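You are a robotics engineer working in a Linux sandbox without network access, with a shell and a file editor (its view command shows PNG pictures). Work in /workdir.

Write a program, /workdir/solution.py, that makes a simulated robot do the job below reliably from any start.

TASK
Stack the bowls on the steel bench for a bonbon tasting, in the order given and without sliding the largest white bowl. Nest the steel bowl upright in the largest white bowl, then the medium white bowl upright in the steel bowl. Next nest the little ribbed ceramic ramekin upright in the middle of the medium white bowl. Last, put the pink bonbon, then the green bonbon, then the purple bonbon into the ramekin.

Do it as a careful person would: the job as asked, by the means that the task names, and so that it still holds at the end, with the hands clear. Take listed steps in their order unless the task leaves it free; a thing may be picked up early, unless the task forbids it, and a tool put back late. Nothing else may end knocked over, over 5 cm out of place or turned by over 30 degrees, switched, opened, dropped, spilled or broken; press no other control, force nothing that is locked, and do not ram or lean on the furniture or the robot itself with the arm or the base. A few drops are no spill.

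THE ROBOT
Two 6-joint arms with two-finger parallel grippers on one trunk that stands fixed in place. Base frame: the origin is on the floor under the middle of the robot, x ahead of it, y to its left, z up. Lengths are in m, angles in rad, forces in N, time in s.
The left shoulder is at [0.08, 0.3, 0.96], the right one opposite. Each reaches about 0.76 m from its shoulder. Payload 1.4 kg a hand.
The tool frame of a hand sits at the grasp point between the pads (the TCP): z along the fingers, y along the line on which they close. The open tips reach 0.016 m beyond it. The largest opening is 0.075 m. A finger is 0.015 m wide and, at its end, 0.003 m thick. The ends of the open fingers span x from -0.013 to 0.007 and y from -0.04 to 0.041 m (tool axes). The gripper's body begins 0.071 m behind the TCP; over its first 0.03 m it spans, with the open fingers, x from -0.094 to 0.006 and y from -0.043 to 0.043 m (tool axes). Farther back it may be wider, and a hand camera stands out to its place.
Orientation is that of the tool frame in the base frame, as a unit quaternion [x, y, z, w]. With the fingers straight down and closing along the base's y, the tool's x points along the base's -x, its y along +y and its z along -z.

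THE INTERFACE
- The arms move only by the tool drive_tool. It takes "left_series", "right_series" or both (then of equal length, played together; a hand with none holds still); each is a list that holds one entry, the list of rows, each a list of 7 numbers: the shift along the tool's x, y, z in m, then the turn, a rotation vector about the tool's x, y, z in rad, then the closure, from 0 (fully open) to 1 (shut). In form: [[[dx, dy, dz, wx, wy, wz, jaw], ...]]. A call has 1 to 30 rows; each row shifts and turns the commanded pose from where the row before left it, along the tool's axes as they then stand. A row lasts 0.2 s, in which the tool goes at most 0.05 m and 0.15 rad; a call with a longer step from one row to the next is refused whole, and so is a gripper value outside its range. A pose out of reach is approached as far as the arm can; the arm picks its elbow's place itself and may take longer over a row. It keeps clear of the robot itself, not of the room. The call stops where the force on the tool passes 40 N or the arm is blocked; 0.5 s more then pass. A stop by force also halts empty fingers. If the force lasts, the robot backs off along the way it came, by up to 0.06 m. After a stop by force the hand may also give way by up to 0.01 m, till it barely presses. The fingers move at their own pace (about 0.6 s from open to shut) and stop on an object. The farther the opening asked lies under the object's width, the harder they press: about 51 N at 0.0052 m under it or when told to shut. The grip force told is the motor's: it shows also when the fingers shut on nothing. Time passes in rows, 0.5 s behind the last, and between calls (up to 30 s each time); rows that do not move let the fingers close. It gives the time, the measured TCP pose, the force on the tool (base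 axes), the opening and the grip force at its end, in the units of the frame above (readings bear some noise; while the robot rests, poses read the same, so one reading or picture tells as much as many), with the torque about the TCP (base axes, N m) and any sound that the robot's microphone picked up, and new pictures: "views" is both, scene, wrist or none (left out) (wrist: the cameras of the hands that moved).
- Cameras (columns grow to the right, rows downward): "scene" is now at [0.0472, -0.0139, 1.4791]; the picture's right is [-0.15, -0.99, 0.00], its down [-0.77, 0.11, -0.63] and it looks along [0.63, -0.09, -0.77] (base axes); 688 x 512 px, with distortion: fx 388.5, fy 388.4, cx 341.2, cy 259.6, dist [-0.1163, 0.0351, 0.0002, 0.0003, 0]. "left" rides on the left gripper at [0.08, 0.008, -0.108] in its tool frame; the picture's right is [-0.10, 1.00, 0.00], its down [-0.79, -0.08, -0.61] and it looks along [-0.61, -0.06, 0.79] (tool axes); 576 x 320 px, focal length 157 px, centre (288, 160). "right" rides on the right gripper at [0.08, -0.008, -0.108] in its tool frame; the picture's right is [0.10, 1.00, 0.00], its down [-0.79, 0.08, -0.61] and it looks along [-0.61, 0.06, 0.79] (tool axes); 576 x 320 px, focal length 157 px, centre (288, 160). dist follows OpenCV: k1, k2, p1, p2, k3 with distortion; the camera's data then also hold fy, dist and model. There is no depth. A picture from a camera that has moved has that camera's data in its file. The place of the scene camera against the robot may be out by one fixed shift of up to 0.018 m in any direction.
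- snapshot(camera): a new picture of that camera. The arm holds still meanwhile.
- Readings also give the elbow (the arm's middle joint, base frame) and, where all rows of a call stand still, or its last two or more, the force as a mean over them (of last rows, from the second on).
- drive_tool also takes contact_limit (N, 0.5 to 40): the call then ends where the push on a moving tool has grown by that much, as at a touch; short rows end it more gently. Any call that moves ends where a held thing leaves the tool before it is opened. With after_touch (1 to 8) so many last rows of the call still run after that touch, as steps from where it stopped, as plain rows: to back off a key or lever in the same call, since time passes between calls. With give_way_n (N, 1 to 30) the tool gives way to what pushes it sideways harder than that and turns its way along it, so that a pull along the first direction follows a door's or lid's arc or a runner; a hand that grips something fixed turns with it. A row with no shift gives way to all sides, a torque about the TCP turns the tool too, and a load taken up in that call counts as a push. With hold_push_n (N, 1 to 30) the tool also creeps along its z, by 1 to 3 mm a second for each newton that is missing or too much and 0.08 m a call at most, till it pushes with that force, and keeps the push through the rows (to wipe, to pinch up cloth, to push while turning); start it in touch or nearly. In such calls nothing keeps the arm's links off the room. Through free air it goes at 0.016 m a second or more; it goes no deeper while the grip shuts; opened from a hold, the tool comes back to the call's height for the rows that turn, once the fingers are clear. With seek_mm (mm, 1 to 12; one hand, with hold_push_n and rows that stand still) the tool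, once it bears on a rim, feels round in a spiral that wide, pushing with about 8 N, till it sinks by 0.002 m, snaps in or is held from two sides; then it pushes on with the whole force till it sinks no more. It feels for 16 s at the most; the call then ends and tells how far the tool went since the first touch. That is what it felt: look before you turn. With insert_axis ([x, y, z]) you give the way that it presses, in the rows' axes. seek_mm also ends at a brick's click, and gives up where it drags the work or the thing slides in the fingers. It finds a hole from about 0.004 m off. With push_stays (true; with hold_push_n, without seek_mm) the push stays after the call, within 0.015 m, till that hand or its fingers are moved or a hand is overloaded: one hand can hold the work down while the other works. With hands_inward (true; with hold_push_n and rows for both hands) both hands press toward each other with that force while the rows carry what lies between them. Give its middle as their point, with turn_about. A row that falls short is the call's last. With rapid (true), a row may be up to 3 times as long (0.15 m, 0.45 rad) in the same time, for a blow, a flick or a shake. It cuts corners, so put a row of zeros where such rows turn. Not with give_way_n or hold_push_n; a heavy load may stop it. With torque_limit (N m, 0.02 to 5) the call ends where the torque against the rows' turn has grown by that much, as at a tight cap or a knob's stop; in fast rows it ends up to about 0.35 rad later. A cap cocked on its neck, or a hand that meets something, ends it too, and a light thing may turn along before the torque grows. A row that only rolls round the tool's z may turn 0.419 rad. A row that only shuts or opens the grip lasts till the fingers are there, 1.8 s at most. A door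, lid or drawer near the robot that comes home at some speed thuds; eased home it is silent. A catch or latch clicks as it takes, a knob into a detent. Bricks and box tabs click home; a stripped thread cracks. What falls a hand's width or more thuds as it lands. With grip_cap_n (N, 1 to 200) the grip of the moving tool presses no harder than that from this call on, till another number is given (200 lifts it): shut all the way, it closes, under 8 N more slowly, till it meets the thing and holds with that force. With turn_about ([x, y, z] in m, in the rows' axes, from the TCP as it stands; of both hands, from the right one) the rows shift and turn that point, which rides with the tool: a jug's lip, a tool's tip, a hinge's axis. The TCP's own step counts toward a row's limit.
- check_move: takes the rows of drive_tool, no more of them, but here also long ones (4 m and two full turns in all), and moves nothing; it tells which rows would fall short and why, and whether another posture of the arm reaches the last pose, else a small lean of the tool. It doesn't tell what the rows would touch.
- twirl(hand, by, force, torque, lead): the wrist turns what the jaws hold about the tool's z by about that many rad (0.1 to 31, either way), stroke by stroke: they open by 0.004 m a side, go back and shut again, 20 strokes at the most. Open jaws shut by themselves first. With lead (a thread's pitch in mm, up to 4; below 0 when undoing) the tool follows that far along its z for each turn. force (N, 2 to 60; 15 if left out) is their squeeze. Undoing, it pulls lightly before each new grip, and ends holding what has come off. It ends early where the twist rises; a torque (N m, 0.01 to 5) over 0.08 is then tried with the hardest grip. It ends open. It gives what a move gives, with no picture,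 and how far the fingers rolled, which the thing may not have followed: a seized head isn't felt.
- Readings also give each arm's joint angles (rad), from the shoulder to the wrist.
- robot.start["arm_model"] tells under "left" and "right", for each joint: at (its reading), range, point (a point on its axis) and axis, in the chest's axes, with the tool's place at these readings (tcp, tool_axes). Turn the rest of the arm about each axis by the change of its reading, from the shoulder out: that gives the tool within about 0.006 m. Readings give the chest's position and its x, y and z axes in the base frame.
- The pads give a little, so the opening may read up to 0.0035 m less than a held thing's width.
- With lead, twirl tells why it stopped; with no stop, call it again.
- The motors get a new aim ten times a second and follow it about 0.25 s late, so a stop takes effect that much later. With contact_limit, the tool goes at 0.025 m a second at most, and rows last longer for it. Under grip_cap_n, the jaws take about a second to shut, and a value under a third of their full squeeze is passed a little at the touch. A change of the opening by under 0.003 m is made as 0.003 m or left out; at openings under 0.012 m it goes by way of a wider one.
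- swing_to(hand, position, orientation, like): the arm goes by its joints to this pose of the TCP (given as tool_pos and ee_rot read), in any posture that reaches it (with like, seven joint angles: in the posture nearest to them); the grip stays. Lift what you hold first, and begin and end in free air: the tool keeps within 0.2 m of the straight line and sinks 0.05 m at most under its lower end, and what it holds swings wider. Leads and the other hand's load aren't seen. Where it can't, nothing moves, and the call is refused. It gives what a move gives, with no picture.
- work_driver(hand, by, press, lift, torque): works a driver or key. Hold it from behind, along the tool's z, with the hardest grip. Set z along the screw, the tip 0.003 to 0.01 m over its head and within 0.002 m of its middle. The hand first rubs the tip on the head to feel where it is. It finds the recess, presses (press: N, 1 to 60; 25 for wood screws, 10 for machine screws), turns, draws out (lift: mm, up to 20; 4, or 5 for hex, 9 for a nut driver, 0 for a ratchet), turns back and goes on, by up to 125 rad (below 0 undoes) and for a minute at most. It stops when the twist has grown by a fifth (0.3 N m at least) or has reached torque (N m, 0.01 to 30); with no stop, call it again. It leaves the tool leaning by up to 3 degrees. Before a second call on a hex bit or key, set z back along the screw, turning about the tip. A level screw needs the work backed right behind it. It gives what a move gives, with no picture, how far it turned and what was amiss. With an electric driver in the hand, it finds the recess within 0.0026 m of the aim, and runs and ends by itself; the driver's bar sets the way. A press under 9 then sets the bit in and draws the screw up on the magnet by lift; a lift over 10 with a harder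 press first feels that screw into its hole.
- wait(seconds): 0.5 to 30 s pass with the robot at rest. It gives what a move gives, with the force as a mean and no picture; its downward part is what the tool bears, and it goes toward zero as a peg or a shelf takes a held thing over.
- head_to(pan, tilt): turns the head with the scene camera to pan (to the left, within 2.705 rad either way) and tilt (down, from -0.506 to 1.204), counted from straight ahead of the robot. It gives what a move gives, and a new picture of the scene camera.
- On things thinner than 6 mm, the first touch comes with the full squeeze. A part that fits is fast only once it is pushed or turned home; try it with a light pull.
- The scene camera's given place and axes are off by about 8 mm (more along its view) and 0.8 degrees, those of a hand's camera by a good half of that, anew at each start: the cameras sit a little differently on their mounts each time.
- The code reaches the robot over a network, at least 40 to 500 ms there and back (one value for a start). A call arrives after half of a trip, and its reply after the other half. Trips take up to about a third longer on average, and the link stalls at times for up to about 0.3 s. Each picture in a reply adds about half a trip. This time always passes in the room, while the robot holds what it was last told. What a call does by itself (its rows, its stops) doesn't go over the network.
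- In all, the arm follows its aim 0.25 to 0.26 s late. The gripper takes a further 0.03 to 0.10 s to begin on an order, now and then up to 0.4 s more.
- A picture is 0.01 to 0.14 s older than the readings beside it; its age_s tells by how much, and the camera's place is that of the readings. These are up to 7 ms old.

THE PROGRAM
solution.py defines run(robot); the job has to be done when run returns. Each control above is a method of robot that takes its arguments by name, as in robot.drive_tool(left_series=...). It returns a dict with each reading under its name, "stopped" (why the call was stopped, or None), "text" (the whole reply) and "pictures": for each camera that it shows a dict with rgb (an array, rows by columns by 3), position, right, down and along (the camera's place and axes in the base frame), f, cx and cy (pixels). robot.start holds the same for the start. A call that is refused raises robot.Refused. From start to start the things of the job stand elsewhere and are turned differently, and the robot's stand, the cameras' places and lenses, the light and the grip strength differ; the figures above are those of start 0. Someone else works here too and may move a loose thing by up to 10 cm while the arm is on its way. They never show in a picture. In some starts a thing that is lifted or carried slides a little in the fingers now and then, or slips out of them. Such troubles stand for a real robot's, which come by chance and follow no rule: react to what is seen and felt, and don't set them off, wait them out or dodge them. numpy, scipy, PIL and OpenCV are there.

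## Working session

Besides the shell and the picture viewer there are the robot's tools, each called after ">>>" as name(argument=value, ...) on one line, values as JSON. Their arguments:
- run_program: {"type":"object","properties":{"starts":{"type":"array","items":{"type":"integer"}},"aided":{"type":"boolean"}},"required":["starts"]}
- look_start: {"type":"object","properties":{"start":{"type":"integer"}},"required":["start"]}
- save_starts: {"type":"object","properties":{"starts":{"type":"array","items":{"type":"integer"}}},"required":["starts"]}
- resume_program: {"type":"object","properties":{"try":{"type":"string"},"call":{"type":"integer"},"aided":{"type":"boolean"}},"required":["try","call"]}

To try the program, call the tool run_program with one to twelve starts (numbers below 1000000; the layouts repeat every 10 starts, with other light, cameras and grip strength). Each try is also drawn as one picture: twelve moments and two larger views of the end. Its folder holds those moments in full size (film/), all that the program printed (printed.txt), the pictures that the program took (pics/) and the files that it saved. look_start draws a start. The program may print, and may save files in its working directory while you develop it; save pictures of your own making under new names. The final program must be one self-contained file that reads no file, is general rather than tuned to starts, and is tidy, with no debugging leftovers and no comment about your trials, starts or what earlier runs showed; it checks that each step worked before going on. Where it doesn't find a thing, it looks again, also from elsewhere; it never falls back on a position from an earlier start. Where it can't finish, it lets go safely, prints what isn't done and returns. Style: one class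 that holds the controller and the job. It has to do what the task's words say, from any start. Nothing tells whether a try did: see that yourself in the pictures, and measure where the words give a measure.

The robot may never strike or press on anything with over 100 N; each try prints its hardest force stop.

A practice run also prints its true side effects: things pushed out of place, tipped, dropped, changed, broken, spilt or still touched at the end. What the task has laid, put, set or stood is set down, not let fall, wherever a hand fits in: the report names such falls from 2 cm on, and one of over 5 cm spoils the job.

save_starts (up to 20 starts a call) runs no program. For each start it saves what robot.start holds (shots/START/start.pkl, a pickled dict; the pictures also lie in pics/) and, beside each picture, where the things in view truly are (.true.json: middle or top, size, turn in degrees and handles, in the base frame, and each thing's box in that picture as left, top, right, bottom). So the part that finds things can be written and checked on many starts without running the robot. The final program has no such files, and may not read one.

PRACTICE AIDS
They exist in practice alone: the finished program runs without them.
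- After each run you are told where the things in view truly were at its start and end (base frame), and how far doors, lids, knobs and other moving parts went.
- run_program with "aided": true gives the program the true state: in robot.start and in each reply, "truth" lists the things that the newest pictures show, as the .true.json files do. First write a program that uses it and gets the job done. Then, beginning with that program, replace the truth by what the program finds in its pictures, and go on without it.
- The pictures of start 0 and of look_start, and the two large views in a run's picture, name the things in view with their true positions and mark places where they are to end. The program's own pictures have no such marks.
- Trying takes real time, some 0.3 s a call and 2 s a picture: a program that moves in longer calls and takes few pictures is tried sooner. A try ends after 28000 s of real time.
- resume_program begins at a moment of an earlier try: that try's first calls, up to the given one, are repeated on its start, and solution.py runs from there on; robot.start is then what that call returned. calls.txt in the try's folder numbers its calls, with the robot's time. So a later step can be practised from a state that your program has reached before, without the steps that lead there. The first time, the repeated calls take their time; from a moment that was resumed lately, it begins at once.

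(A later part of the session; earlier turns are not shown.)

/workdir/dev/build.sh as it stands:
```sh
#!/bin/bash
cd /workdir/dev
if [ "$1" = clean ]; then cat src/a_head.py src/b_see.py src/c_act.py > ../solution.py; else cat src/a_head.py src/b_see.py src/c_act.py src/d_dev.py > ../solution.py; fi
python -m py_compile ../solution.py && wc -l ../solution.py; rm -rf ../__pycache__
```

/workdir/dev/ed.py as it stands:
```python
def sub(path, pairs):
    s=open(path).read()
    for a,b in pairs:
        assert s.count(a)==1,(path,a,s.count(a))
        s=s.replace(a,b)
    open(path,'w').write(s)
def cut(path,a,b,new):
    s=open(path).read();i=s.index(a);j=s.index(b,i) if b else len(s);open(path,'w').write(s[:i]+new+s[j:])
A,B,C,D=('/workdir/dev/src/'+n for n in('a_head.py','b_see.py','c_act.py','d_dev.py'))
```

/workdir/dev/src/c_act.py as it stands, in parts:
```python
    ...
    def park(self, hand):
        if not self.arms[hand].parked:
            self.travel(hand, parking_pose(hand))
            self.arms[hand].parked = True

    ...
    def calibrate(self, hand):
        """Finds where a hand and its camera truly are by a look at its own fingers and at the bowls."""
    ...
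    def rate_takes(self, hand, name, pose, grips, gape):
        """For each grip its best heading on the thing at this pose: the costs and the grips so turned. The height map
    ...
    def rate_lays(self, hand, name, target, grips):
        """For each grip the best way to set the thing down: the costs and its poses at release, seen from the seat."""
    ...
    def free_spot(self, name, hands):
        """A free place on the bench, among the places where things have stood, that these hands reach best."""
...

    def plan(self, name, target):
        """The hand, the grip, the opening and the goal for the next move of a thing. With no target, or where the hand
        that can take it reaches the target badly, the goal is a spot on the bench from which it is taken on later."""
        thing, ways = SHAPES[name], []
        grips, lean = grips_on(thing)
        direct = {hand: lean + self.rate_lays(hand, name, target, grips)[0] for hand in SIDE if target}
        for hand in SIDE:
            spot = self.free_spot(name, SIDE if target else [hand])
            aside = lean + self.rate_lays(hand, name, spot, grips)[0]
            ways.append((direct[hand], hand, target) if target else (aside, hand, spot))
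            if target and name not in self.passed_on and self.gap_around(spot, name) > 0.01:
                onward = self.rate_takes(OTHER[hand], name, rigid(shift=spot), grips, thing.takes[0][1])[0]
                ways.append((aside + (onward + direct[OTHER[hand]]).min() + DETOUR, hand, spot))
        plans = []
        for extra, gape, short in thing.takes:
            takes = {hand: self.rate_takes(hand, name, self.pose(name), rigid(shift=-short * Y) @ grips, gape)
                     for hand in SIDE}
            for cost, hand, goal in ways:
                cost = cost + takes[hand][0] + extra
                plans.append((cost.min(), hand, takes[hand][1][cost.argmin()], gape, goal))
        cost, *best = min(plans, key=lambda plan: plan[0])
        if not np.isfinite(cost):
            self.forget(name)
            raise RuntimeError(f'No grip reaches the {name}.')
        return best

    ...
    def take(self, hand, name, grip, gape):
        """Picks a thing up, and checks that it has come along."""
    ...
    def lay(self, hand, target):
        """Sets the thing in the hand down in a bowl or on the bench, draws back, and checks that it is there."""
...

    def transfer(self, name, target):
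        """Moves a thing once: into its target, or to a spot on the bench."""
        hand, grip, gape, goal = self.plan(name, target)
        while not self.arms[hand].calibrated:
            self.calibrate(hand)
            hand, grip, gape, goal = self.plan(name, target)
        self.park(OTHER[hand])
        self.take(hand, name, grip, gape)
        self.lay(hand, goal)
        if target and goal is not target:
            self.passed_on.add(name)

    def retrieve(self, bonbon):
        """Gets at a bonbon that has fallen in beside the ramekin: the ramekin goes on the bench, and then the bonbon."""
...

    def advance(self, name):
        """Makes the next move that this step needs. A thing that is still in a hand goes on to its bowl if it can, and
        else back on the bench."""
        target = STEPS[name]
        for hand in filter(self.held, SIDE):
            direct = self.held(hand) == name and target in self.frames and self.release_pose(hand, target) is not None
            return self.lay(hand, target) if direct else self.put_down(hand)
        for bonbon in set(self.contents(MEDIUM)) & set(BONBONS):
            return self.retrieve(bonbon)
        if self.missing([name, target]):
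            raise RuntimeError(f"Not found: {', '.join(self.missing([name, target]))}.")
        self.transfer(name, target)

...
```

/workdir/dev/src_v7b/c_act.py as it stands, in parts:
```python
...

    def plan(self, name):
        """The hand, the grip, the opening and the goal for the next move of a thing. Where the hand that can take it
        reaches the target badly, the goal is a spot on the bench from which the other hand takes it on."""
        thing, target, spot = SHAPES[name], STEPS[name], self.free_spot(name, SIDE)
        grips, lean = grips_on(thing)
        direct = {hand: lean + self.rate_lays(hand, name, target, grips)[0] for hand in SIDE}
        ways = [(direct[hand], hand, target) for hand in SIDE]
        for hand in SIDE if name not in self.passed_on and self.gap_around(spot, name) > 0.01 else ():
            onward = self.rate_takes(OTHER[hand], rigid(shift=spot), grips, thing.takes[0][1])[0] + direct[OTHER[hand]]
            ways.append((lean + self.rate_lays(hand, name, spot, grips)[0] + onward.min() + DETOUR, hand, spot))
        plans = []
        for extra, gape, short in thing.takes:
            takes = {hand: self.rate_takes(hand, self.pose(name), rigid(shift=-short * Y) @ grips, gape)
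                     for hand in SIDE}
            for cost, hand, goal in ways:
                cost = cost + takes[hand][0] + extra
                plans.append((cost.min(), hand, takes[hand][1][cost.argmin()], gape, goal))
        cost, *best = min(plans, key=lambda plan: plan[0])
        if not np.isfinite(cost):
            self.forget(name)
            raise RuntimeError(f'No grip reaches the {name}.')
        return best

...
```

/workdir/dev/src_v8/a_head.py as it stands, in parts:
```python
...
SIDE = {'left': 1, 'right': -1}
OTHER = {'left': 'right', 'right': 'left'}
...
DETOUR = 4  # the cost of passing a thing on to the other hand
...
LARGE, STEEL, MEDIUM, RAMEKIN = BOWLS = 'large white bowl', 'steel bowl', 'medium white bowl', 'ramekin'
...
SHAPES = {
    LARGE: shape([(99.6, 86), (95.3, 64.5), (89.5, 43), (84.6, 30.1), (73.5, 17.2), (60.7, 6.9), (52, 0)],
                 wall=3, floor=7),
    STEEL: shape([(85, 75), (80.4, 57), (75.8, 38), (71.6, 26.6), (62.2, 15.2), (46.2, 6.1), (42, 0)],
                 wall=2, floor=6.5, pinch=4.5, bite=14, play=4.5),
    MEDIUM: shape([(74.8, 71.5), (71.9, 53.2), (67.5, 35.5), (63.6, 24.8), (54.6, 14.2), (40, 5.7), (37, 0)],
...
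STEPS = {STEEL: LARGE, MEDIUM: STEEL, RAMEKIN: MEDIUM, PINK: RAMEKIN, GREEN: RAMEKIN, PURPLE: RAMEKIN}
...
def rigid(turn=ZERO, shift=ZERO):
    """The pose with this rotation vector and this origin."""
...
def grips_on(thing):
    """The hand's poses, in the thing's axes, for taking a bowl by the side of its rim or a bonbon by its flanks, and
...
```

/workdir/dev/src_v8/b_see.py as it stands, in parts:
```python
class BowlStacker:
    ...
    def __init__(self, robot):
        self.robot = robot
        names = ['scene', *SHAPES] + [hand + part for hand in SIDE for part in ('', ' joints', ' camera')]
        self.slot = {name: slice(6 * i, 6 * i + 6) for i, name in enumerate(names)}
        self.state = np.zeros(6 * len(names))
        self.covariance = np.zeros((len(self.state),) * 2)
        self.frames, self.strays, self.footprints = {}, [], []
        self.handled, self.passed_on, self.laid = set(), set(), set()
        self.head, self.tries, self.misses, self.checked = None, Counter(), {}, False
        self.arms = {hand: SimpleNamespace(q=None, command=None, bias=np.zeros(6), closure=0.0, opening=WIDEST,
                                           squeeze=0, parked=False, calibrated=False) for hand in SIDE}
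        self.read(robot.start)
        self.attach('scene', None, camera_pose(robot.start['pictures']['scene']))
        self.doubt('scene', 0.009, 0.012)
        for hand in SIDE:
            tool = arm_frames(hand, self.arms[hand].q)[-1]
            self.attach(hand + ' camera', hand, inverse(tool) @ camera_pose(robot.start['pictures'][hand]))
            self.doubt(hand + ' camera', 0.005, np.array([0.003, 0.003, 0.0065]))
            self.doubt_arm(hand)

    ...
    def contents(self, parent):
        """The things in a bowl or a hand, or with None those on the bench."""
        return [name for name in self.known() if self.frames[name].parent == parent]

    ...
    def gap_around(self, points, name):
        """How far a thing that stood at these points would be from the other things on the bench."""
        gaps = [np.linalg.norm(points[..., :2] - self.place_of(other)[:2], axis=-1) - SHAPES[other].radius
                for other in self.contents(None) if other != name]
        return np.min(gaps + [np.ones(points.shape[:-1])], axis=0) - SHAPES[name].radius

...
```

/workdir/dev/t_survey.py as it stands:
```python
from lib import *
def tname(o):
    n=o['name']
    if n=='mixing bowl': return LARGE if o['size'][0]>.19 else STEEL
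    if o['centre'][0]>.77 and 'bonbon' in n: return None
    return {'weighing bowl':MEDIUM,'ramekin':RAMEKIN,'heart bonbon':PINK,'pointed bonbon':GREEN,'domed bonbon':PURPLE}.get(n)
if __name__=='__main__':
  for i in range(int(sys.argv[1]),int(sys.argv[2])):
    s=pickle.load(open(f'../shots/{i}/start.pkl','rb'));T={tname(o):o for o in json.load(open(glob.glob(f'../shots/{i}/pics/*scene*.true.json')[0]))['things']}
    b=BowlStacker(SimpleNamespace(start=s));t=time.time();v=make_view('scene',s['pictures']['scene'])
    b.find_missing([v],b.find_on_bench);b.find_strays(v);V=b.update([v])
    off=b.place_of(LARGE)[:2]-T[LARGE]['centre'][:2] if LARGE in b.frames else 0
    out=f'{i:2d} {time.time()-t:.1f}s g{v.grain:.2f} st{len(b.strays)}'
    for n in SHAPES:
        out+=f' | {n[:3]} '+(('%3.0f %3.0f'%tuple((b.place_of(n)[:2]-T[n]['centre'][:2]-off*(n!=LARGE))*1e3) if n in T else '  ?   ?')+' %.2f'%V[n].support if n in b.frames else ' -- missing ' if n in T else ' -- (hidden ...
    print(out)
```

```bash
cd /workdir/runs/040_start48; grep -n "TAKE" dev.txt; awk '/TAKE left green/{c++} c>=1 && c<=3' dev.txt | cut -c1-170 | grep -v "fit[0-9]" | head -110
```

```text
8:[ 11    17s] TAKE right steel bowl pitch 53 gape 0.032
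44:[ 55    83s] TAKE left medium white bowl pitch 64 gape 0.032
78:[104   142s] TAKE left ramekin pitch 60 gape 0.032
101:[128   181s] TAKE left ramekin pitch 60 gape 0.032
134:[174   250s] TAKE right pink bonbon pitch 48 gape 0.046
170:[236   338s] TAKE left green bonbon pitch 44 gape 0.046
185:[249   362s] TAKE left green bonbon pitch 44 gape 0.046
214:[353   491s] TAKE left green bonbon pitch 44 gape 0.046
245:[435   596s] TAKE left green bonbon pitch 44 gape 0.046
281:[518   710s] TAKE left green bonbon pitch 44 gape 0.046
319:[577   788s] TAKE left purple bonbon pitch 32 gape 0.046
347:[647   880s] TAKE left purple bonbon pitch 32 gape 0.046
373:[693   946s] TAKE left purple bonbon pitch 32 gape 0.046
400:[738  1011s] TAKE left purple bonbon pitch 32 gape 0.046
432:[802  1098s] TAKE left purple bonbon pitch 32 gape 0.046
[236   338s] TAKE left green bonbon pitch 44 gape 0.046
[237   339s]     jaws l 46.0 -> 45.6 F 0.0 moved [-0.3 -0.1 -0.6]
[238   345s]     move l to [543.3 367.1 984.5] miss [ 0.5 -0.7  2.8] 0.3deg lean 0 calls 1 bias [ 0 -5  0 -1  1 -1]
[242   349s]     move l to [550.3 361.7 945.4] miss [-0.5  0.8  0.1] 0.2deg lean 0 calls 2 bias [ 0 -2 -1  1  0 -1]
The green bonbon is not seen where it was expected.
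[244   349s] GO ON
[245   352s]     ease, moved [ 0.0 -0.8  0.3] bias [-0.2 -1.1 -0.3  0.7 -0.1 -0.4]
[246   353s]     jaws l 50.6 -> 50.7 F 0.0 moved [0.0 0.2 0.1]
[246   353s]     let go, moved [ 0.0 -0.6  0.4]
[247   355s]     move l to [542.7 367.6 985.0] miss [ 0.5 -0.4 -4.0] 0.9deg lean 0 calls 1 bias [-1 -6  4 -3 -2 -3]
[248   362s]     move l to [ 250.0  550.0 1100.0] miss [ 1.0 -0.3  1.4] 0.6deg lean 0 calls 1 bias [-3 -5  5 -2 -2 -1]
[249   362s] TAKE left green bonbon pitch 44 gape 0.046
[250   366s]     jaws l 46.0 -> 45.6 F 0.0 moved [-1.1  0.5  0.9]
[251   373s]     move l to [606.2 369.8 984.6] miss [-0.9 -1.2 -1.2] 0.2deg lean 0 calls 1 bias [-3 -2 -4  2 -1 -1]
[255   377s]     move l to [614.8 366.0 945.5] miss [0.6 1.8 3.4] 0.3deg lean 0 calls 2 bias [-3 -7  6 -3 -2 -3]
[260   382s]     move l to [619.3 361.8 922.2] miss [0.1 1.4 0.4] 0.1deg lean 0 calls 3 bias [ -2 -10  10  -6  -2  -1]
[261   383s]     move l to [619.3 361.8 911.2] miss [ 0.3 -0.6  3.9] 0.5deg lean 0 calls 1 bias [-2 -6  9 -5 -1 -1]
[262   384s]     ease, moved [ 0.1  0.8 -0.9] bias [-1.6 -1.3 15.6  2.7  2.9 -1.0]
[262   384s]     touch -2.0 -> -0.2
[264   384s]     CLOSED IN along 0.1 side 1.7 up -0.1
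[336   466s]     jaws l 27.4 -> 25.8 F 1.7 moved [ 0.0 -0.1  0.1]
[337   467s]     ease, moved [ 1.2  0.0 -0.2] bias [ -1.6 -10.3   9.9  -5.8  -2.3  -1.0]
[341   472s]     jaws l 26.6 -> 25.5 F 4.2 moved [-0.2  0.1  0.3]
[342   473s]     ease, moved [ 0.8 -0.9  1.3] bias [ -1.6 -10.3   9.9  -5.8  -2.3  -1.0]
[346   478s]     jaws l 26.6 -> 24.9 F 0.9 moved [ 0.7 -0.0  0.8]
[346   478s]     PINCHED False 24.9 F 0.9
[347   479s]     ease, moved [-0.3 -0.3  1.0] bias [-0.8 -5.1  5.0 -2.9 -1.1 -0.5]
[348   480s]     jaws l 46.0 -> 45.9 F 0.2 moved [1.9 0.7 4.4]
[348   480s]     let go, moved [1.6 0.4 5.4]
The left hand has no good grip on the green bonbon.
[348   480s] GO ON
[349   481s]     ease, moved [ 0.8 -0.4  2.6] bias [0.0 0.0 0.0 0.0 0.0 0.0]
[350   483s]     jaws l 50.9 -> 51.0 F 0.0 moved [0.1 0.5 0.6]
[350   483s]     let go, moved [0.9 0.2 3.2]
[351   485s]     move l to [613.9 367.4 964.7] miss [ 0.7 -1.3 -3.6] 0.3deg lean 0 calls 1 bias [-1 -2 -3  3  0 -2]
[352   491s]     move l to [ 250.0  550.0 1100.0] miss [ 0.1 -1.4  2.3] 0.4deg lean 0 calls 1 bias [-1 -1  0  1  3 -1]
[353   491s] TAKE left green bonbon pitch 44 gape 0.046
[354   496s]     jaws l 46.0 -> 45.9 F 0.0 moved [-1.2 -0.7 -0.6]
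[355   502s]     move l to [603.0 371.0 984.6] miss [-1.6 -0.6 -6.9] 1.0deg lean 0 calls 1 bias [-2 -3 -6  1  1 -2]
[358   505s]     move l to [609.9 366.7 945.5] miss [ 0.8 -0.8 -0.4] 0.3deg lean 0 calls 1 bias [-2 -3 -7  4  2 -1]
[360   505s]     TRIAL pushed -4.5 aim -1.5 narrowest 25.5
[361   508s]     move l to [613.1 363.5 922.2] miss [0.7 0.5 0.6] 0.2deg lean 0 calls 1 bias [-2 -4 -6  4  3 -1]
[362   509s]     move l to [613.1 363.5 911.2] miss [1.0 0.8 3.9] 0.3deg lean 0 calls 1 bias [-1 -4  1  0  4 -1]
[363   510s]     ease, moved [-0.3  0.2  0.3] bias [-1.9  5.0  0.1 13.6  7.5 -1.2]
[363   510s]     touch -0.8 -> -0.1
[365   510s]     CLOSED IN along -0.4 side 2.0 up -0.2
[399   548s]     jaws l 30.0 -> 28.3 F 0.9 moved [ 0.2  0.2 -0.1]
[405   554s]     jaws l 28.8 -> 27.2 F 1.0 moved [1.4 0.6 0.4]
[415   565s]     jaws l 28.0 -> 26.6 F 2.6 moved [ 0.4  1.5 -0.1]
[416   566s]     ease, moved [0.4 0.0 5.4] bias [-1.9 -3.9 -5.7  4.4  2.9 -1.2]
[426   579s]     jaws l 26.9 -> 25.5 F 1.5 moved [0.0 0.0 0.1]
[427   580s]     ease, moved [ 0.6 -0.2  4.9] bias [-1.9 -3.9 -5.7  4.4  2.9 -1.2]
[428   582s]     PINCHED False 24.9 F 0.2
[429   584s]     ease, moved [0.4 0.1 3.0] bias [-1.0 -2.0 -2.8  2.2  1.4 -0.6]
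[430   585s]     jaws l 46.0 -> 46.2 F 0.2 moved [ 0.2 -0.4 -0.1]
[430   585s]     let go, moved [ 0.6 -0.3  2.9]
The left hand has no good grip on the green bonbon.
[430   585s] GO ON
[431   586s]     ease, moved [ 0.6 -0.6  1.4] bias [0.0 0.0 0.0 0.0 0.0 0.0]
[432   587s]     jaws l 51.2 -> 51.0 F 0.0 moved [ 0.1  0.2 -0.1]
[432   587s]     let go, moved [ 0.7 -0.4  1.3]
[433   589s]     move l to [608.3 369.3 964.7] miss [ 0.8 -2.1 -1.4] 0.5deg lean 0 calls 1 bias [-3 -4  5 -2 -3 -4]
[434   596s]     move l to [ 250.0  550.0 1100.0] miss [ 0.5 -0.4  0.7] 0.4deg lean 0 calls 1 bias [-3 -2  4 -1 -2 -2]
```

```bash
cd /workdir/dev; cat > e26.py <<'EOF'
from ed import *
cut(C,'    def plan(self, name, target):','        plans = []\n','''    def plan(self, name):
        """The hand, the grip, the opening and the goal for the next move of a thing. Where the hand that can take it
        reaches its bowl badly, the goal is a spot on the bench from which the other hand takes it on."""
        thing, target, spot = SHAPES[name], STEPS[name], self.free_spot(name, SIDE)
        grips, lean = grips_on(thing)
        direct = {hand: lean + self.rate_lays(hand, name, target, grips)[0] for hand in SIDE}
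        ways = [(direct[hand], hand, target) for hand in SIDE]
        if name not in self.passed_on and self.gap_around(spot, name) > 0.01:
            for hand, other in OTHER.items():
                aside = lean + self.rate_lays(hand, name, spot, grips)[0]
                onward = self.rate_takes(other, name, rigid(shift=spot), grips, thing.takes[0][1])[0] + direct[other]
                ways.append((aside + onward.min() + DETOUR, hand, spot))
''')
cut(C,'    def transfer(self, name, target):','    def advance(self, name):','''    def transfer(self, name):
        """Moves a thing once: into its bowl, or to a spot on the bench."""
        hand, grip, gape, goal = self.plan(name)
        while not self.arms[hand].calibrated:
            self.calibrate(hand)
            hand, grip, gape, goal = self.plan(name)
        self.park(OTHER[hand])
        self.take(hand, name, grip, gape)
        self.lay(hand, goal)
        if not isinstance(goal, str):
            self.passed_on.add(name)

''')
sub(C,[('''        for bonbon in set(self.contents(MEDIUM)) & set(BONBONS):
            return self.retrieve(bonbon)
''',''),('self.transfer(name, target)','self.transfer(name)')])
EOF
python e26.py; grep -n "plan(" t_plan.py src/d_dev.py; sed -n 312,345p src/c_act.py; ./build.sh; awk 'length>120{print FILENAME": "FNR}' src/[abc]_*.py
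```

```text
t_plan.py:18:            try: h,g,gape,goal=b.plan(n,tg)
        cost += 2 * np.maximum(0.045 - gap, 0) + np.maximum(0.04 - room, 0) / 2
        cost += 100 * (np.maximum(0.012 - gap, 0) + np.maximum(0.012 - room, 0))
        return grid[cost.argmin()]

    def plan(self, name):
        """The hand, the grip, the opening and the goal for the next move of a thing. Where the hand that can take it
        reaches its bowl badly, the goal is a spot on the bench from which the other hand takes it on."""
        thing, target, spot = SHAPES[name], STEPS[name], self.free_spot(name, SIDE)
        grips, lean = grips_on(thing)
        direct = {hand: lean + self.rate_lays(hand, name, target, grips)[0] for hand in SIDE}
        ways = [(direct[hand], hand, target) for hand in SIDE]
        if name not in self.passed_on and self.gap_around(spot, name) > 0.01:
            for hand, other in OTHER.items():
                aside = lean + self.rate_lays(hand, name, spot, grips)[0]
                onward = self.rate_takes(other, name, rigid(shift=spot), grips, thing.takes[0][1])[0] + direct[other]
                ways.append((aside + onward.min() + DETOUR, hand, spot))
        plans = []
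        for extra, gape, short in thing.takes:
            takes = {hand: self.rate_takes(hand, name, self.pose(name), rigid(shift=-short * Y) @ grips, gape)
                     for hand in SIDE}
            for cost, hand, goal in ways:
                cost = cost + takes[hand][0] + extra
                plans.append((cost.min(), hand, takes[hand][1][cost.argmin()], gape, goal))
        cost, *best = min(plans, key=lambda plan: plan[0])
        if not np.isfinite(cost):
            self.forget(name)
            raise RuntimeError(f'No grip reaches the {name}.')
        return best

    # The job.

    def holds(self, hand):
        """Whether the fingers press on something other than each other; a faint reading is taken again."""
        arm = self.arms[hand]
1588 ../solution.py
```

```bash
cd /workdir/dev; cat > e27.py <<'EOF'
from ed import *
sub(C,[('if name not in self.passed_on and self.gap_around(spot, name) > 0.01:','if self.gap_around(spot, name) > 0.01:'),
('''        if not isinstance(goal, str):
            self.passed_on.add(name)
''','')])
sub(B,[('self.handled, self.passed_on, self.laid = set(), set(), set()','self.handled, self.laid = set(), set()')])
EOF
python e27.py; grep -n passed_on src/[abcd]_*.py t_plan.py; cat t_plan.py; ./build.sh
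```

```text
t_plan.py:25:            else: b.stand(n,goal);b.passed_on.add(n)
from t_survey import *
def layout(i):
    T={}
    for j in range(i%10,40,10):
        for f in glob.glob(f'../shots/{j}/pics/*.true.json'):
            for o in json.load(open(f))['things']:
                if tname(o): T.setdefault(tname(o),o['centre'])
    return T
if __name__=='__main__':
  for i in map(int,sys.argv[1:]):
    s=pickle.load(open(f'../shots/{i}/start.pkl','rb'));T=layout(i)
    b=BowlStacker(SimpleNamespace(start=s));print('LAYOUT',i,' '.join(f'{k[:3]} {v[0]:.2f},{v[1]:.2f}' for k,v in T.items()))
    for n in T: b.stand(n,np.array(T[n]));b.footprints.append(b.footprint(n))
    for n,tg in STEPS.items():
        if n not in T: b.nest(n,tg,ZERO,0.001);continue
        while b.frames[n].parent!=tg:
            t=time.time()
            try: h,g,gape,goal=b.plan(n,tg)
            except RuntimeError as e: print(e);b.nest(n,tg,ZERO,0.001);break
            t=time.time()-t
            P=b.pose(n)@g;ct=b.rate_takes(h,n,b.pose(n),g[None],gape)[0][0];b.attach(n,h,np.eye(4));c,r=b.rate_lays(h,n,goal,g[None]);r=r[0];Q=rigid(shift=b.seat(goal))@r@g
            pit=lambda P:np.degrees(np.arccos(-P[2,2]))
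            print(f' {n[:6]:6} {h:5} {goal if not isinstance(goal,str) else ""} take c{ct:.1f} pitch {pit(P):.0f} g{gape*1e3:.0f} | lay c{c[0]:.1f} pitch {pit(Q):.0f} tilt {np.degrees(np.arccos(min(r[2,2],1))):.0f} off {(r[:3,3]*1e3).round(0)} {t:.1f}s')
            if isinstance(goal,str): b.nest(n,tg,r[:3,3]*(n in BONBONS),0.001)
            else: b.stand(n,goal);b.passed_on.add(n)
1586 ../solution.py
```

```bash
cd /workdir/dev; sed -i 's/b.plan(n,tg)/b.plan(n)/; s/;b.passed_on.add(n)//' t_plan.py; timeout 550 python t_plan.py 0 1 2 3 4 5 6 7 8 9 2>&1 | cut -c1-130
```

```text
LAYOUT 0 ste 0.59,-0.35 lar 0.58,-0.04 med 0.64,0.16 ram 0.61,0.35 pin 0.54,-0.20 gre 0.53,0.24 pur 0.52,0.14
 steel  right  take c0.2 pitch 50 g32 | lay c1.4 pitch 50 tilt 0 off [5. 0. 3.] 1.8s
 medium left   take c0.2 pitch 56 g32 | lay c1.8 pitch 56 tilt 0 off [0. 0. 9.] 1.7s
 rameki left   take c0.2 pitch 48 g32 | lay c1.1 pitch 48 tilt 0 off [0. 0. 3.] 1.6s
 pink b right  take c0.2 pitch 48 g46 | lay c4.4 pitch 48 tilt 0 off [ 6. 18.  3.] 4.6s
 green  left   take c0.2 pitch 44 g46 | lay c5.4 pitch 51 tilt 7 off [ 18. -12.   8.] 4.6s
 purple left   take c0.3 pitch 24 g46 | lay c14.3 pitch 43 tilt 21 off [-15.  -9.  24.] 4.9s
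LAYOUT 1 ste 0.71,-0.40 lar 0.69,-0.06 med 0.75,0.18 ram 0.66,0.37 pin 0.59,-0.18 gre 0.57,0.14 pur 0.63,0.13
 steel  right  take c0.2 pitch 57 g32 | lay c1.6 pitch 57 tilt 0 off [5. 0. 4.] 0.9s
 medium left   take c0.3 pitch 64 g32 | lay c3.7 pitch 67 tilt 3 off [2. 2. 8.] 0.8s
 rameki left   take c0.3 pitch 60 g32 | lay c10.6 pitch 76 tilt 16 off [ 0.  0. 19.] 0.7s
 pink b right  take c0.2 pitch 44 g46 | lay c12.0 pitch 58 tilt 14 off [15. -3. 16.] 2.0s
 green  left  [0.59 0.06 0.9 ] take c0.2 pitch 44 g46 | lay c0.3 pitch 44 tilt 0 off [0. 0. 0.] 2.4s
 green  right  take c0.7 pitch 48 g46 | lay c27.0 pitch 61 tilt 14 off [ 6. 21. 32.] 2.4s
 purple left   take c0.7 pitch 36 g46 | lay c37.9 pitch 64 tilt 28 off [-21.   0.  36.] 2.6s
LAYOUT 2 ste 0.69,-0.36 lar 0.64,-0.06 med 0.69,0.14 ram 0.56,0.28 pin 0.52,-0.29 gre 0.52,0.18 pur 0.53,0.07
 steel  right  take c0.2 pitch 57 g32 | lay c1.4 pitch 57 tilt 0 off [5. 0. 4.] 1.2s
 medium left   take c0.3 pitch 64 g32 | lay c2.0 pitch 64 tilt 0 off [2. 2. 4.] 1.2s
 rameki left   take c0.2 pitch 60 g32 | lay c3.1 pitch 60 tilt 0 off [ 0.  0. 11.] 1.1s
 pink b right  take c0.2 pitch 48 g46 | lay c7.8 pitch 54 tilt 7 off [18. -6. 12.] 3.5s
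 green  right  take c1.6 pitch 48 g46 | lay c11.9 pitch 57 tilt 14 off [ 3. 21. 22.] 3.7s
 purple right  take c1.0 pitch 36 g46 | lay c12.7 pitch 43 tilt 7 off [-12.  -9.  21.] 3.7s
LAYOUT 3 ste 0.68,-0.39 lar 0.58,-0.06 med 0.64,0.16 ram 0.59,0.40 pin 0.60,-0.26 gre 0.60,0.29 pur 0.52,0.14
 steel  right  take c0.2 pitch 57 g32 | lay c1.4 pitch 57 tilt 0 off [5. 0. 4.] 1.5s
 medium left   take c0.2 pitch 64 g32 | lay c1.9 pitch 64 tilt 0 off [2. 2. 4.] 1.6s
 rameki left   take c0.2 pitch 48 g32 | lay c1.5 pitch 48 tilt 0 off [0. 0. 3.] 1.6s
 pink b right  take c0.2 pitch 48 g46 | lay c4.2 pitch 48 tilt 0 off [ 6. 18.  3.] 4.2s
 green  left   take c0.2 pitch 44 g46 | lay c5.6 pitch 51 tilt 7 off [ 18. -12.   8.] 4.0s
 purple left   take c0.3 pitch 28 g46 | lay c16.9 pitch 48 tilt 21 off [-12.  -6.  22.] 4.5s
LAYOUT 4 ste 0.62,-0.50 lar 0.64,-0.16 med 0.67,0.12 ram 0.70,0.35 pin 0.52,-0.32 gre 0.53,0.07 pur 0.62,-0.02
 steel  right  take c0.2 pitch 50 g32 | lay c1.4 pitch 50 tilt 0 off [ 3. -3.  3.] 1.1s
 medium left   take c0.2 pitch 64 g32 | lay c5.6 pitch 70 tilt 6 off [ 2.  2. 12.] 1.1s
 rameki left  [0.63 0.09 0.9 ] take c0.2 pitch 60 g32 | lay c0.2 pitch 60 tilt 0 off [0. 0. 0.] 1.0s
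 rameki right  take c0.8 pitch 60 g32 | lay c2.5 pitch 60 tilt 0 off [ 0.  0. 11.] 1.1s
 pink b right  take c0.2 pitch 48 g46 | lay c4.8 pitch 48 tilt 0 off [12. 15.  3.] 2.9s
 green  right  take c0.4 pitch 48 g46 | lay c6.8 pitch 53 tilt 7 off [ 15. -15.  14.] 3.1s
 purple right  take c2.0 pitch 44 g39 | lay c10.7 pitch 44 tilt 0 off [-15.  -3.  21.] 3.9s
LAYOUT 5 ste 0.58,-0.40 lar 0.64,-0.11 med 0.67,0.11 ram 0.68,0.28 pin 0.53,-0.27 gre 0.55,0.32 pur 0.53,0.12
 steel  right  take c0.2 pitch 57 g32 | lay c1.4 pitch 57 tilt 0 off [5. 0. 4.] 1.4s
 medium left   take c0.2 pitch 64 g32 | lay c2.4 pitch 64 tilt 0 off [2. 2. 4.] 1.3s
 rameki left  [0.58 0.05 0.9 ] take c0.2 pitch 60 g32 | lay c0.2 pitch 60 tilt 0 off [0. 0. 0.] 1.3s
 rameki right  take c0.5 pitch 48 g32 | lay c1.0 pitch 48 tilt 0 off [0. 0. 3.] 1.3s
 pink b right  take c0.2 pitch 48 g46 | lay c6.2 pitch 48 tilt 0 off [ 9. 15.  7.] 3.6s
 green  left  [0.55 0.02 0.9 ] take c0.2 pitch 44 g46 | lay c0.3 pitch 44 tilt 0 off [0. 0. 0.] 3.4s
 green  right  take c0.6 pitch 44 g46 | lay c11.8 pitch 55 tilt 14 off [ 18. -12.  22.] 3.2s
 purple left  [0.55 0.02 0.9 ] take c0.3 pitch 32 g46 | lay c0.6 pitch 32 tilt 0 off [0. 0. 0.] 3.7s
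 purple right  take c1.4 pitch 32 g46 | lay c11.3 pitch 39 tilt 7 off [-15.  -3.  20.] 3.7s
LAYOUT 6 ste 0.68,-0.27 lar 0.64,-0.01 med 0.67,0.21 ram 0.61,0.40 pin 0.63,-0.14 gre 0.51,0.17 pur 0.53,0.12
 steel  right  take c0.2 pitch 57 g32 | lay c1.5 pitch 57 tilt 0 off [5. 0. 4.] 1.3s
 medium left   take c0.2 pitch 60 g32 | lay c1.8 pitch 60 tilt 0 off [4. 0. 3.] 1.1s
 rameki left   take c0.2 pitch 52 g32 | lay c2.0 pitch 52 tilt 0 off [0. 0. 6.] 1.0s
 pink b right  take c1.0 pitch 48 g46 | lay c9.3 pitch 55 tilt 7 off [18. -3. 12.] 3.0s
 green  right  take c1.2 pitch 48 g46 | lay c18.7 pitch 61 tilt 14 off [ 6. 21. 28.] 3.4s
 purple left   take c0.3 pitch 32 g46 | lay c23.3 pitch 51 tilt 21 off [-15.  -9.  30.] 3.9s
LAYOUT 7 ste 0.71,-0.21 lar 0.69,-0.01 med 0.72,0.20 ram 0.74,0.44 pin 0.57,-0.20 pur 0.56,0.12 gre 0.59,0.37
 steel  right  take c0.2 pitch 57 g32 | lay c1.9 pitch 57 tilt 0 off [5. 0. 4.] 0.8s
 medium left   take c0.2 pitch 64 g32 | lay c2.2 pitch 64 tilt 0 off [0. 0. 9.] 0.9s
 rameki left   take c0.9 pitch 60 g32 | lay c5.6 pitch 63 tilt 3 off [ 0.  2. 14.] 0.7s
 pink b right  take c0.3 pitch 36 g46 | lay c16.1 pitch 64 tilt 28 off [ 9. 15. 22.] 2.3s
 green  left   take c0.2 pitch 40 g46 | lay c32.0 pitch 67 tilt 28 off [ 12. -18.  33.] 2.3s
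 purple left   take c0.4 pitch 32 g46 | lay c31.1 pitch 60 tilt 28 off [-18.  -6.  33.] 2.8s
LAYOUT 8 ste 0.72,-0.33 lar 0.65,-0.09 med 0.71,0.15 ram 0.68,0.34 pin 0.56,-0.25 gre 0.57,0.35 pur 0.60,0.17
 steel  right  take c0.2 pitch 57 g32 | lay c1.4 pitch 57 tilt 0 off [5. 0. 4.] 1.2s
 medium left   take c0.2 pitch 64 g32 | lay c2.3 pitch 64 tilt 0 off [2. 2. 4.] 1.1s
 rameki left   take c0.2 pitch 60 g32 | lay c5.7 pitch 63 tilt 3 off [ 0.  2. 14.] 1.0s
 pink b right  take c0.2 pitch 48 g46 | lay c6.9 pitch 48 tilt 0 off [ 9. 15.  7.] 3.0s
 green  left  [0.58 0.06 0.9 ] take c0.2 pitch 44 g46 | lay c0.4 pitch 44 tilt 0 off [0. 0. 0.] 3.1s
 green  right  take c0.9 pitch 44 g46 | lay c12.4 pitch 54 tilt 14 off [ 18. -12.  22.] 3.4s
 purple left  [0.58 0.06 0.9 ] take c0.5 pitch 32 g46 | lay c0.8 pitch 32 tilt 0 off [0. 0. 0.] 3.9s
 purple right  take c1.0 pitch 44 g46 | lay c12.3 pitch 44 tilt 0 off [-15.  -9.  24.] 3.8s
LAYOUT 9 ste 0.65,-0.43 lar 0.64,-0.11 med 0.64,0.11 ram 0.57,0.32 pin 0.52,-0.24 gre 0.63,0.22 pur 0.52,0.08
 steel  right  take c0.2 pitch 57 g32 | lay c1.4 pitch 57 tilt 0 off [5. 0. 4.] 1.3s
 medium right  take c0.6 pitch 64 g32 | lay c1.8 pitch 64 tilt 0 off [0. 0. 9.] 1.2s
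 rameki left  [0.58 0.04 0.9 ] take c0.2 pitch 56 g32 | lay c0.2 pitch 56 tilt 0 off [0. 0. 0.] 1.2s
 rameki right  take c0.4 pitch 48 g32 | lay c1.0 pitch 48 tilt 0 off [0. 0. 3.] 1.2s
 pink b right  take c0.2 pitch 48 g46 | lay c6.2 pitch 48 tilt 0 off [ 9. 12.  3.] 3.2s
 green  left  [0.54 0.01 0.9 ] take c0.3 pitch 44 g46 | lay c0.3 pitch 44 tilt 0 off [0. 0. 0.] 3.2s
 green  right  take c0.5 pitch 44 g46 | lay c10.7 pitch 54 tilt 14 off [ 18. -12.  20.] 3.2s
 purple right  take c0.6 pitch 40 g46 | lay c11.8 pitch 40 tilt 0 off [-15.  -3.  20.] 3.8s
```

>>> run_program(starts=[50,51,52,53,54,55,56,57,58,59], aided=true)

```text
start 50: the program ran to its end; ended at 529 s after 337 calls; force stops 0; side effects: none; picture: runs/041_start50/film.png
truly, at the start (base frame, m): mixing bowl middle [0.594, -0.348, 0.938], turned 139.0 degrees; mixing bowl middle [0.581, -0.038, 0.943], turned -171.0 degrees; weighing bowl middle [0.64, 0.16, 0.935], turned 0.0 degrees; ramekin middle [0.61, 0.351, 0.923], turned 132.0 degrees; heart bonbon middle [0.544, -0.197, 0.907], turned -180.0 degrees; pointed bonbon middle [0.531, 0.236, 0.912], turned -146.0 degrees; domed bonbon middle [0.517, 0.135, 0.909], turned -129.0 degrees; round bonbon middle [0.6, 0.48, 0.91], turned 0.0 degrees; domed bonbon middle [0.829, 0.385, 0.913], turned -100.0 degrees; open gift box middle [0.84, 0.23, 0.916], turned -90.0 degrees
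truly, at the end (base frame, m): mixing bowl middle [0.579, -0.04, 0.945], turned 177.0 degrees; mixing bowl middle [0.579, -0.039, 0.943], turned -172.0 degrees; weighing bowl middle [0.579, -0.043, 0.949], turned -29.0 degrees; ramekin middle [0.578, -0.042, 0.944], turned 100.0 degrees; heart bonbon middle [0.586, -0.02, 0.936], turned -179.0 degrees; pointed bonbon middle [0.591, -0.055, 0.941], turned -140.0 degrees; domed bonbon middle [0.561, -0.049, 0.938], turned -74.0 degrees; round bonbon middle [0.6, 0.48, 0.91], turned 0.0 degrees

start 51: the program ran to its end; ended at 603 s after 479 calls; force stops 0; side effects: none; picture: runs/041_start51/film.png
truly, at the start (base frame, m): mixing bowl middle [0.711, -0.399, 0.938], turned -163.0 degrees; mixing bowl middle [0.69, -0.06, 0.943], turned 0.0 degrees; weighing bowl middle [0.746, 0.182, 0.935], turned 87.0 degrees; ramekin middle [0.657, 0.369, 0.923], turned -126.0 degrees; heart bonbon middle [0.59, -0.182, 0.907], turned 0.0 degrees; pointed bonbon middle [0.566, 0.141, 0.912], turned -48.0 degrees; domed bonbon middle [0.627, 0.132, 0.909], turned 29.0 degrees; round bonbon middle [0.65, 0.48, 0.91], turned 0.0 degrees
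truly, at the end (base frame, m): mixing bowl middle [0.683, -0.063, 0.945], turned -140.0 degrees; mixing bowl middle [0.686, -0.061, 0.943], turned -1.0 degrees; weighing bowl middle [0.682, -0.058, 0.949], turned 69.0 degrees; ramekin middle [0.682, -0.059, 0.944], turned -127.0 degrees; heart bonbon middle [0.697, -0.043, 0.936], turned -50.0 degrees; pointed bonbon middle [0.69, -0.069, 0.941], turned -99.0 degrees; domed bonbon middle [0.672, -0.042, 0.945], turned 68.0 degrees

start 52: the program ran to its end; ended at 542 s after 382 calls; force stops 0; side effects: none; picture: runs/041_start52/film.png
truly, at the start (base frame, m): mixing bowl middle [0.687, -0.357, 0.938], turned 92.0 degrees; mixing bowl middle [0.64, -0.06, 0.943], turned 0.0 degrees; weighing bowl middle [0.685, 0.137, 0.935], turned -83.0 degrees; ramekin middle [0.565, 0.283, 0.923], turned 87.0 degrees; pointed bonbon middle [0.516, 0.179, 0.912], turned 179.0 degrees; domed bonbon middle [0.527, 0.072, 0.909], turned 162.0 degrees; round bonbon middle [0.6, 0.48, 0.91], turned 0.0 degrees; domed bonbon middle [0.829, 0.385, 0.913], turned -100.0 degrees; open gift box middle [0.84, 0.23, 0.916], turned -90.0 degrees
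truly, at the end (base frame, m): mixing bowl middle [0.637, -0.075, 0.945], turned 118.0 degrees; mixing bowl middle [0.634, -0.071, 0.943], turned 0.0 degrees; weighing bowl middle [0.639, -0.079, 0.949], turned -11.0 degrees; ramekin middle [0.639, -0.08, 0.944], turned 57.0 degrees; heart bonbon middle [0.644, -0.067, 0.936], turned -95.0 degrees; pointed bonbon middle [0.658, -0.099, 0.947], turned 130.0 degrees; domed bonbon middle [0.63, -0.095, 0.946], turned 121.0 degrees; round bonbon middle [0.6, 0.48, 0.91], turned 0.0 degrees
truly, parts that move: bench scale tare button slides from 0 (shut) to 2 (open) mm: -0 at the start, -0 to -0 on the way, -0 at the end

start 53: the program ran to its end; ended at 488 s after 344 calls; force stops 0; side effects: none; picture: runs/041_start53/film.png
truly, at the start (base frame, m): mixing bowl middle [0.675, -0.392, 0.938], turned 83.0 degrees; mixing bowl middle [0.584, -0.062, 0.943], turned 102.0 degrees; weighing bowl middle [0.64, 0.16, 0.935], turned 0.0 degrees; ramekin middle [0.587, 0.397, 0.923], turned -20.0 degrees; heart bonbon middle [0.601, -0.262, 0.907], turned 163.0 degrees; pointed bonbon middle [0.599, 0.286, 0.912], turned 10.0 degrees; domed bonbon middle [0.518, 0.139, 0.909], turned 81.0 degrees; round bonbon middle [0.6, 0.48, 0.91], turned 0.0 degrees; domed bonbon middle [0.829, 0.385, 0.913], turned -100.0 degrees
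truly, at the end (base frame, m): mixing bowl middle [0.584, -0.062, 0.945], turned 119.0 degrees; mixing bowl middle [0.582, -0.064, 0.943], turned 104.0 degrees; weighing bowl middle [0.587, -0.062, 0.949], turned -21.0 degrees; ramekin middle [0.587, -0.062, 0.944], turned -53.0 degrees; heart bonbon middle [0.595, -0.039, 0.936], turned 178.0 degrees; pointed bonbon middle [0.608, -0.069, 0.941], turned 24.0 degrees; domed bonbon middle [0.574, -0.07, 0.938], turned 97.0 degrees; round bonbon middle [0.6, 0.48, 0.91], turned 0.0 degrees

start 54: the program ran to its end; ended at 567 s after 435 calls; force stops 0; side effects: none; picture: runs/041_start54/film.png
truly, at the start (base frame, m): mixing bowl middle [0.625, -0.5, 0.938], turned 163.0 degrees; mixing bowl middle [0.64, -0.16, 0.943], turned 0.0 degrees; weighing bowl middle [0.668, 0.123, 0.935], turned 118.0 degrees; ramekin middle [0.7, 0.347, 0.923], turned -85.0 degrees; heart bonbon middle [0.521, -0.322, 0.907], turned 30.0 degrees; pointed bonbon middle [0.526, 0.072, 0.912], turned 126.0 degrees; domed bonbon middle [0.616, -0.02, 0.909], turned 172.0 degrees; domed bonbon middle [0.829, 0.285, 0.913], turned -100.0 degrees; domed bonbon middle [0.828, 0.347, 0.913], turned -105.0 degrees; domed bonbon middle [0.826, 0.411, 0.913], turned -92.0 degrees
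truly, at the end (base frame, m): mixing bowl middle [0.638, -0.164, 0.945], turned -171.0 degrees; mixing bowl middle [0.638, -0.16, 0.943], turned -1.0 degrees; weighing bowl middle [0.638, -0.17, 0.949], turned 133.0 degrees; ramekin middle [0.638, -0.17, 0.944], turned -90.0 degrees; heart bonbon middle [0.65, -0.156, 0.936], turned 41.0 degrees; pointed bonbon middle [0.654, -0.186, 0.941], turned 10.0 degrees; domed bonbon middle [0.621, -0.166, 0.945], turned 178.0 degrees

start 55: the program ran to its end; ended at 721 s after 482 calls; force stops 0; side effects: none; picture: runs/041_start55/film.png
truly, at the start (base frame, m): mixing bowl middle [0.582, -0.401, 0.938], turned -88.0 degrees; mixing bowl middle [0.64, -0.11, 0.943], turned 0.0 degrees; weighing bowl middle [0.67, 0.11, 0.935], turned -167.0 degrees; ramekin middle [0.678, 0.277, 0.923], turned 56.0 degrees; heart bonbon middle [0.531, -0.272, 0.907], turned 165.0 degrees; pointed bonbon middle [0.545, 0.321, 0.912], turned 10.0 degrees; domed bonbon middle [0.533, 0.119, 0.909], turned -101.0 degrees; round bonbon middle [0.6, 0.43, 0.91], turned 0.0 degrees; domed bonbon middle [0.829, 0.335, 0.913], turned -100.0 degrees; domed bonbon middle [0.828, 0.397, 0.913], turned -105.0 degrees
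truly, at the end (base frame, m): mixing bowl middle [0.639, -0.106, 0.945], turned -46.0 degrees; mixing bowl middle [0.639, -0.11, 0.943], turned 0.0 degrees; weighing bowl middle [0.636, -0.103, 0.949], turned 173.0 degrees; ramekin middle [0.636, -0.102, 0.944], turned 48.0 degrees; heart bonbon middle [0.656, -0.106, 0.936], turned 111.0 degrees; pointed bonbon middle [0.647, -0.079, 0.948], turned 0.0 degrees; domed bonbon middle [0.622, -0.099, 0.938], turned -89.0 degrees; round bonbon middle [0.6, 0.43, 0.91], turned 0.0 degrees
truly, parts that move: bench scale tare button slides from 0 (shut) to 2 (open) mm: -0 at the start, -0 to -0 on the way, -0 at the end

start 56: the program ran to its end; ended at 491 s after 386 calls; force stops 0; side effects: none; picture: runs/041_start56/film.png
truly, at the start (base frame, m): mixing bowl middle [0.677, -0.273, 0.938], turned -109.0 degrees; mixing bowl middle [0.64, -0.01, 0.943], turned 0.0 degrees; weighing bowl middle [0.67, 0.207, 0.935], turned 66.0 degrees; ramekin middle [0.61, 0.399, 0.923], turned 179.0 degrees; heart bonbon middle [0.633, -0.135, 0.907], turned 0.0 degrees; pointed bonbon middle [0.513, 0.17, 0.912], turned 179.0 degrees; domed bonbon middle [0.525, 0.124, 0.909], turned -177.0 degrees; round bonbon middle [0.6, 0.53, 0.91], turned 0.0 degrees; open gift box middle [0.84, 0.28, 0.916], turned -90.0 degrees
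truly, at the end (base frame, m): mixing bowl middle [0.644, -0.012, 0.945], turned -88.0 degrees; mixing bowl middle [0.638, -0.011, 0.943], turned -1.0 degrees; weighing bowl middle [0.64, -0.011, 0.949], turned 34.0 degrees; ramekin middle [0.64, -0.011, 0.944], turned 156.0 degrees; heart bonbon middle [0.65, -0.003, 0.936], turned -42.0 degrees; pointed bonbon middle [0.638, -0.031, 0.947], turned -175.0 degrees; round bonbon middle [0.6, 0.53, 0.91], turned 0.0 degrees

start 57: the program ran to its end; ended at 203 s after 120 calls; force stops 0; side effects: none; picture: runs/041_start57/film.png
truly, at the start (base frame, m): mixing bowl middle [0.707, -0.208, 0.938], turned -89.0 degrees; mixing bowl middle [0.69, -0.01, 0.943], turned 0.0 degrees; weighing bowl middle [0.722, 0.205, 0.935], turned -177.0 degrees; ramekin middle [0.74, 0.437, 0.923], turned -65.0 degrees; heart bonbon middle [0.575, -0.195, 0.907], turned 100.0 degrees; pointed bonbon middle [0.588, 0.367, 0.912], turned 32.0 degrees; domed bonbon middle [0.565, 0.123, 0.909], turned -16.0 degrees; round bonbon middle [0.65, 0.53, 0.91], turned 0.0 degrees
truly, at the end (base frame, m): mixing bowl middle [0.691, -0.011, 0.945], turned -80.0 degrees; mixing bowl middle [0.687, -0.01, 0.943], turned -1.0 degrees; weighing bowl middle [0.693, -0.006, 0.949], turned 172.0 degrees; ramekin middle [0.74, 0.437, 0.923], turned -65.0 degrees; heart bonbon middle [0.575, -0.195, 0.907], turned 100.0 degrees; pointed bonbon middle [0.588, 0.367, 0.912], turned 32.0 degrees; domed bonbon middle [0.565, 0.123, 0.909], turned -16.0 degrees

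start 58: the program ran to its end; ended at 630 s after 469 calls; force stops 0; side effects: none; picture: runs/041_start58/film.png
truly, at the start (base frame, m): mixing bowl middle [0.722, -0.327, 0.938], turned -11.0 degrees; mixing bowl middle [0.647, -0.088, 0.943], turned 173.0 degrees; weighing bowl middle [0.713, 0.152, 0.935], turned -87.0 degrees; ramekin middle [0.682, 0.343, 0.923], turned 148.0 degrees; heart bonbon middle [0.562, -0.251, 0.907], turned -98.0 degrees; pointed bonbon middle [0.568, 0.348, 0.912], turned -4.0 degrees; domed bonbon middle [0.598, 0.166, 0.909], turned -124.0 degrees; round bonbon middle [0.65, 0.48, 0.91], turned 0.0 degrees
truly, at the end (base frame, m): mixing bowl middle [0.65, -0.09, 0.945], turned 11.0 degrees; mixing bowl middle [0.645, -0.088, 0.943], turned 173.0 degrees; weighing bowl middle [0.65, -0.091, 0.949], turned -105.0 degrees; ramekin middle [0.651, -0.091, 0.944], turned 105.0 degrees; heart bonbon middle [0.65, -0.072, 0.939], turned -60.0 degrees; pointed bonbon middle [0.671, -0.101, 0.941], turned -69.0 degrees; domed bonbon middle [0.649, -0.109, 0.939], turned -169.0 degrees; round bonbon middle [0.65, 0.48, 0.91], turned 0.0 degrees

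start 59: the program ran to its end; ended at 680 s after 546 calls; force stops 0; side effects: none; picture: runs/041_start59/film.png
truly, at the start (base frame, m): mixing bowl middle [0.648, -0.429, 0.938], turned -72.0 degrees; mixing bowl middle [0.64, -0.11, 0.943], turned 0.0 degrees; weighing bowl middle [0.64, 0.11, 0.935], turned 0.0 degrees; ramekin middle [0.567, 0.324, 0.923], turned 75.0 degrees; heart bonbon middle [0.524, -0.238, 0.907], turned 177.0 degrees; pointed bonbon middle [0.634, 0.218, 0.912], turned -79.0 degrees; domed bonbon middle [0.517, 0.081, 0.909], turned -146.0 degrees; round bonbon middle [0.6, 0.43, 0.91], turned 0.0 degrees; domed bonbon middle [0.829, 0.335, 0.913], turned -100.0 degrees; domed bonbon middle [0.828, 0.397, 0.913], turned -105.0 degrees
truly, at the end (base frame, m): mixing bowl middle [0.639, -0.111, 0.945], turned -46.0 degrees; mixing bowl middle [0.637, -0.11, 0.943], turned -1.0 degrees; weighing bowl middle [0.641, -0.116, 0.949], turned -3.0 degrees; ramekin middle [0.641, -0.116, 0.944], turned 65.0 degrees; heart bonbon middle [0.653, -0.097, 0.936], turned 147.0 degrees; pointed bonbon middle [0.655, -0.133, 0.941], turned 162.0 degrees; domed bonbon middle [0.622, -0.115, 0.938], turned 158.0 degrees; round bonbon middle [0.6, 0.43, 0.91], turned 0.0 degrees
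```

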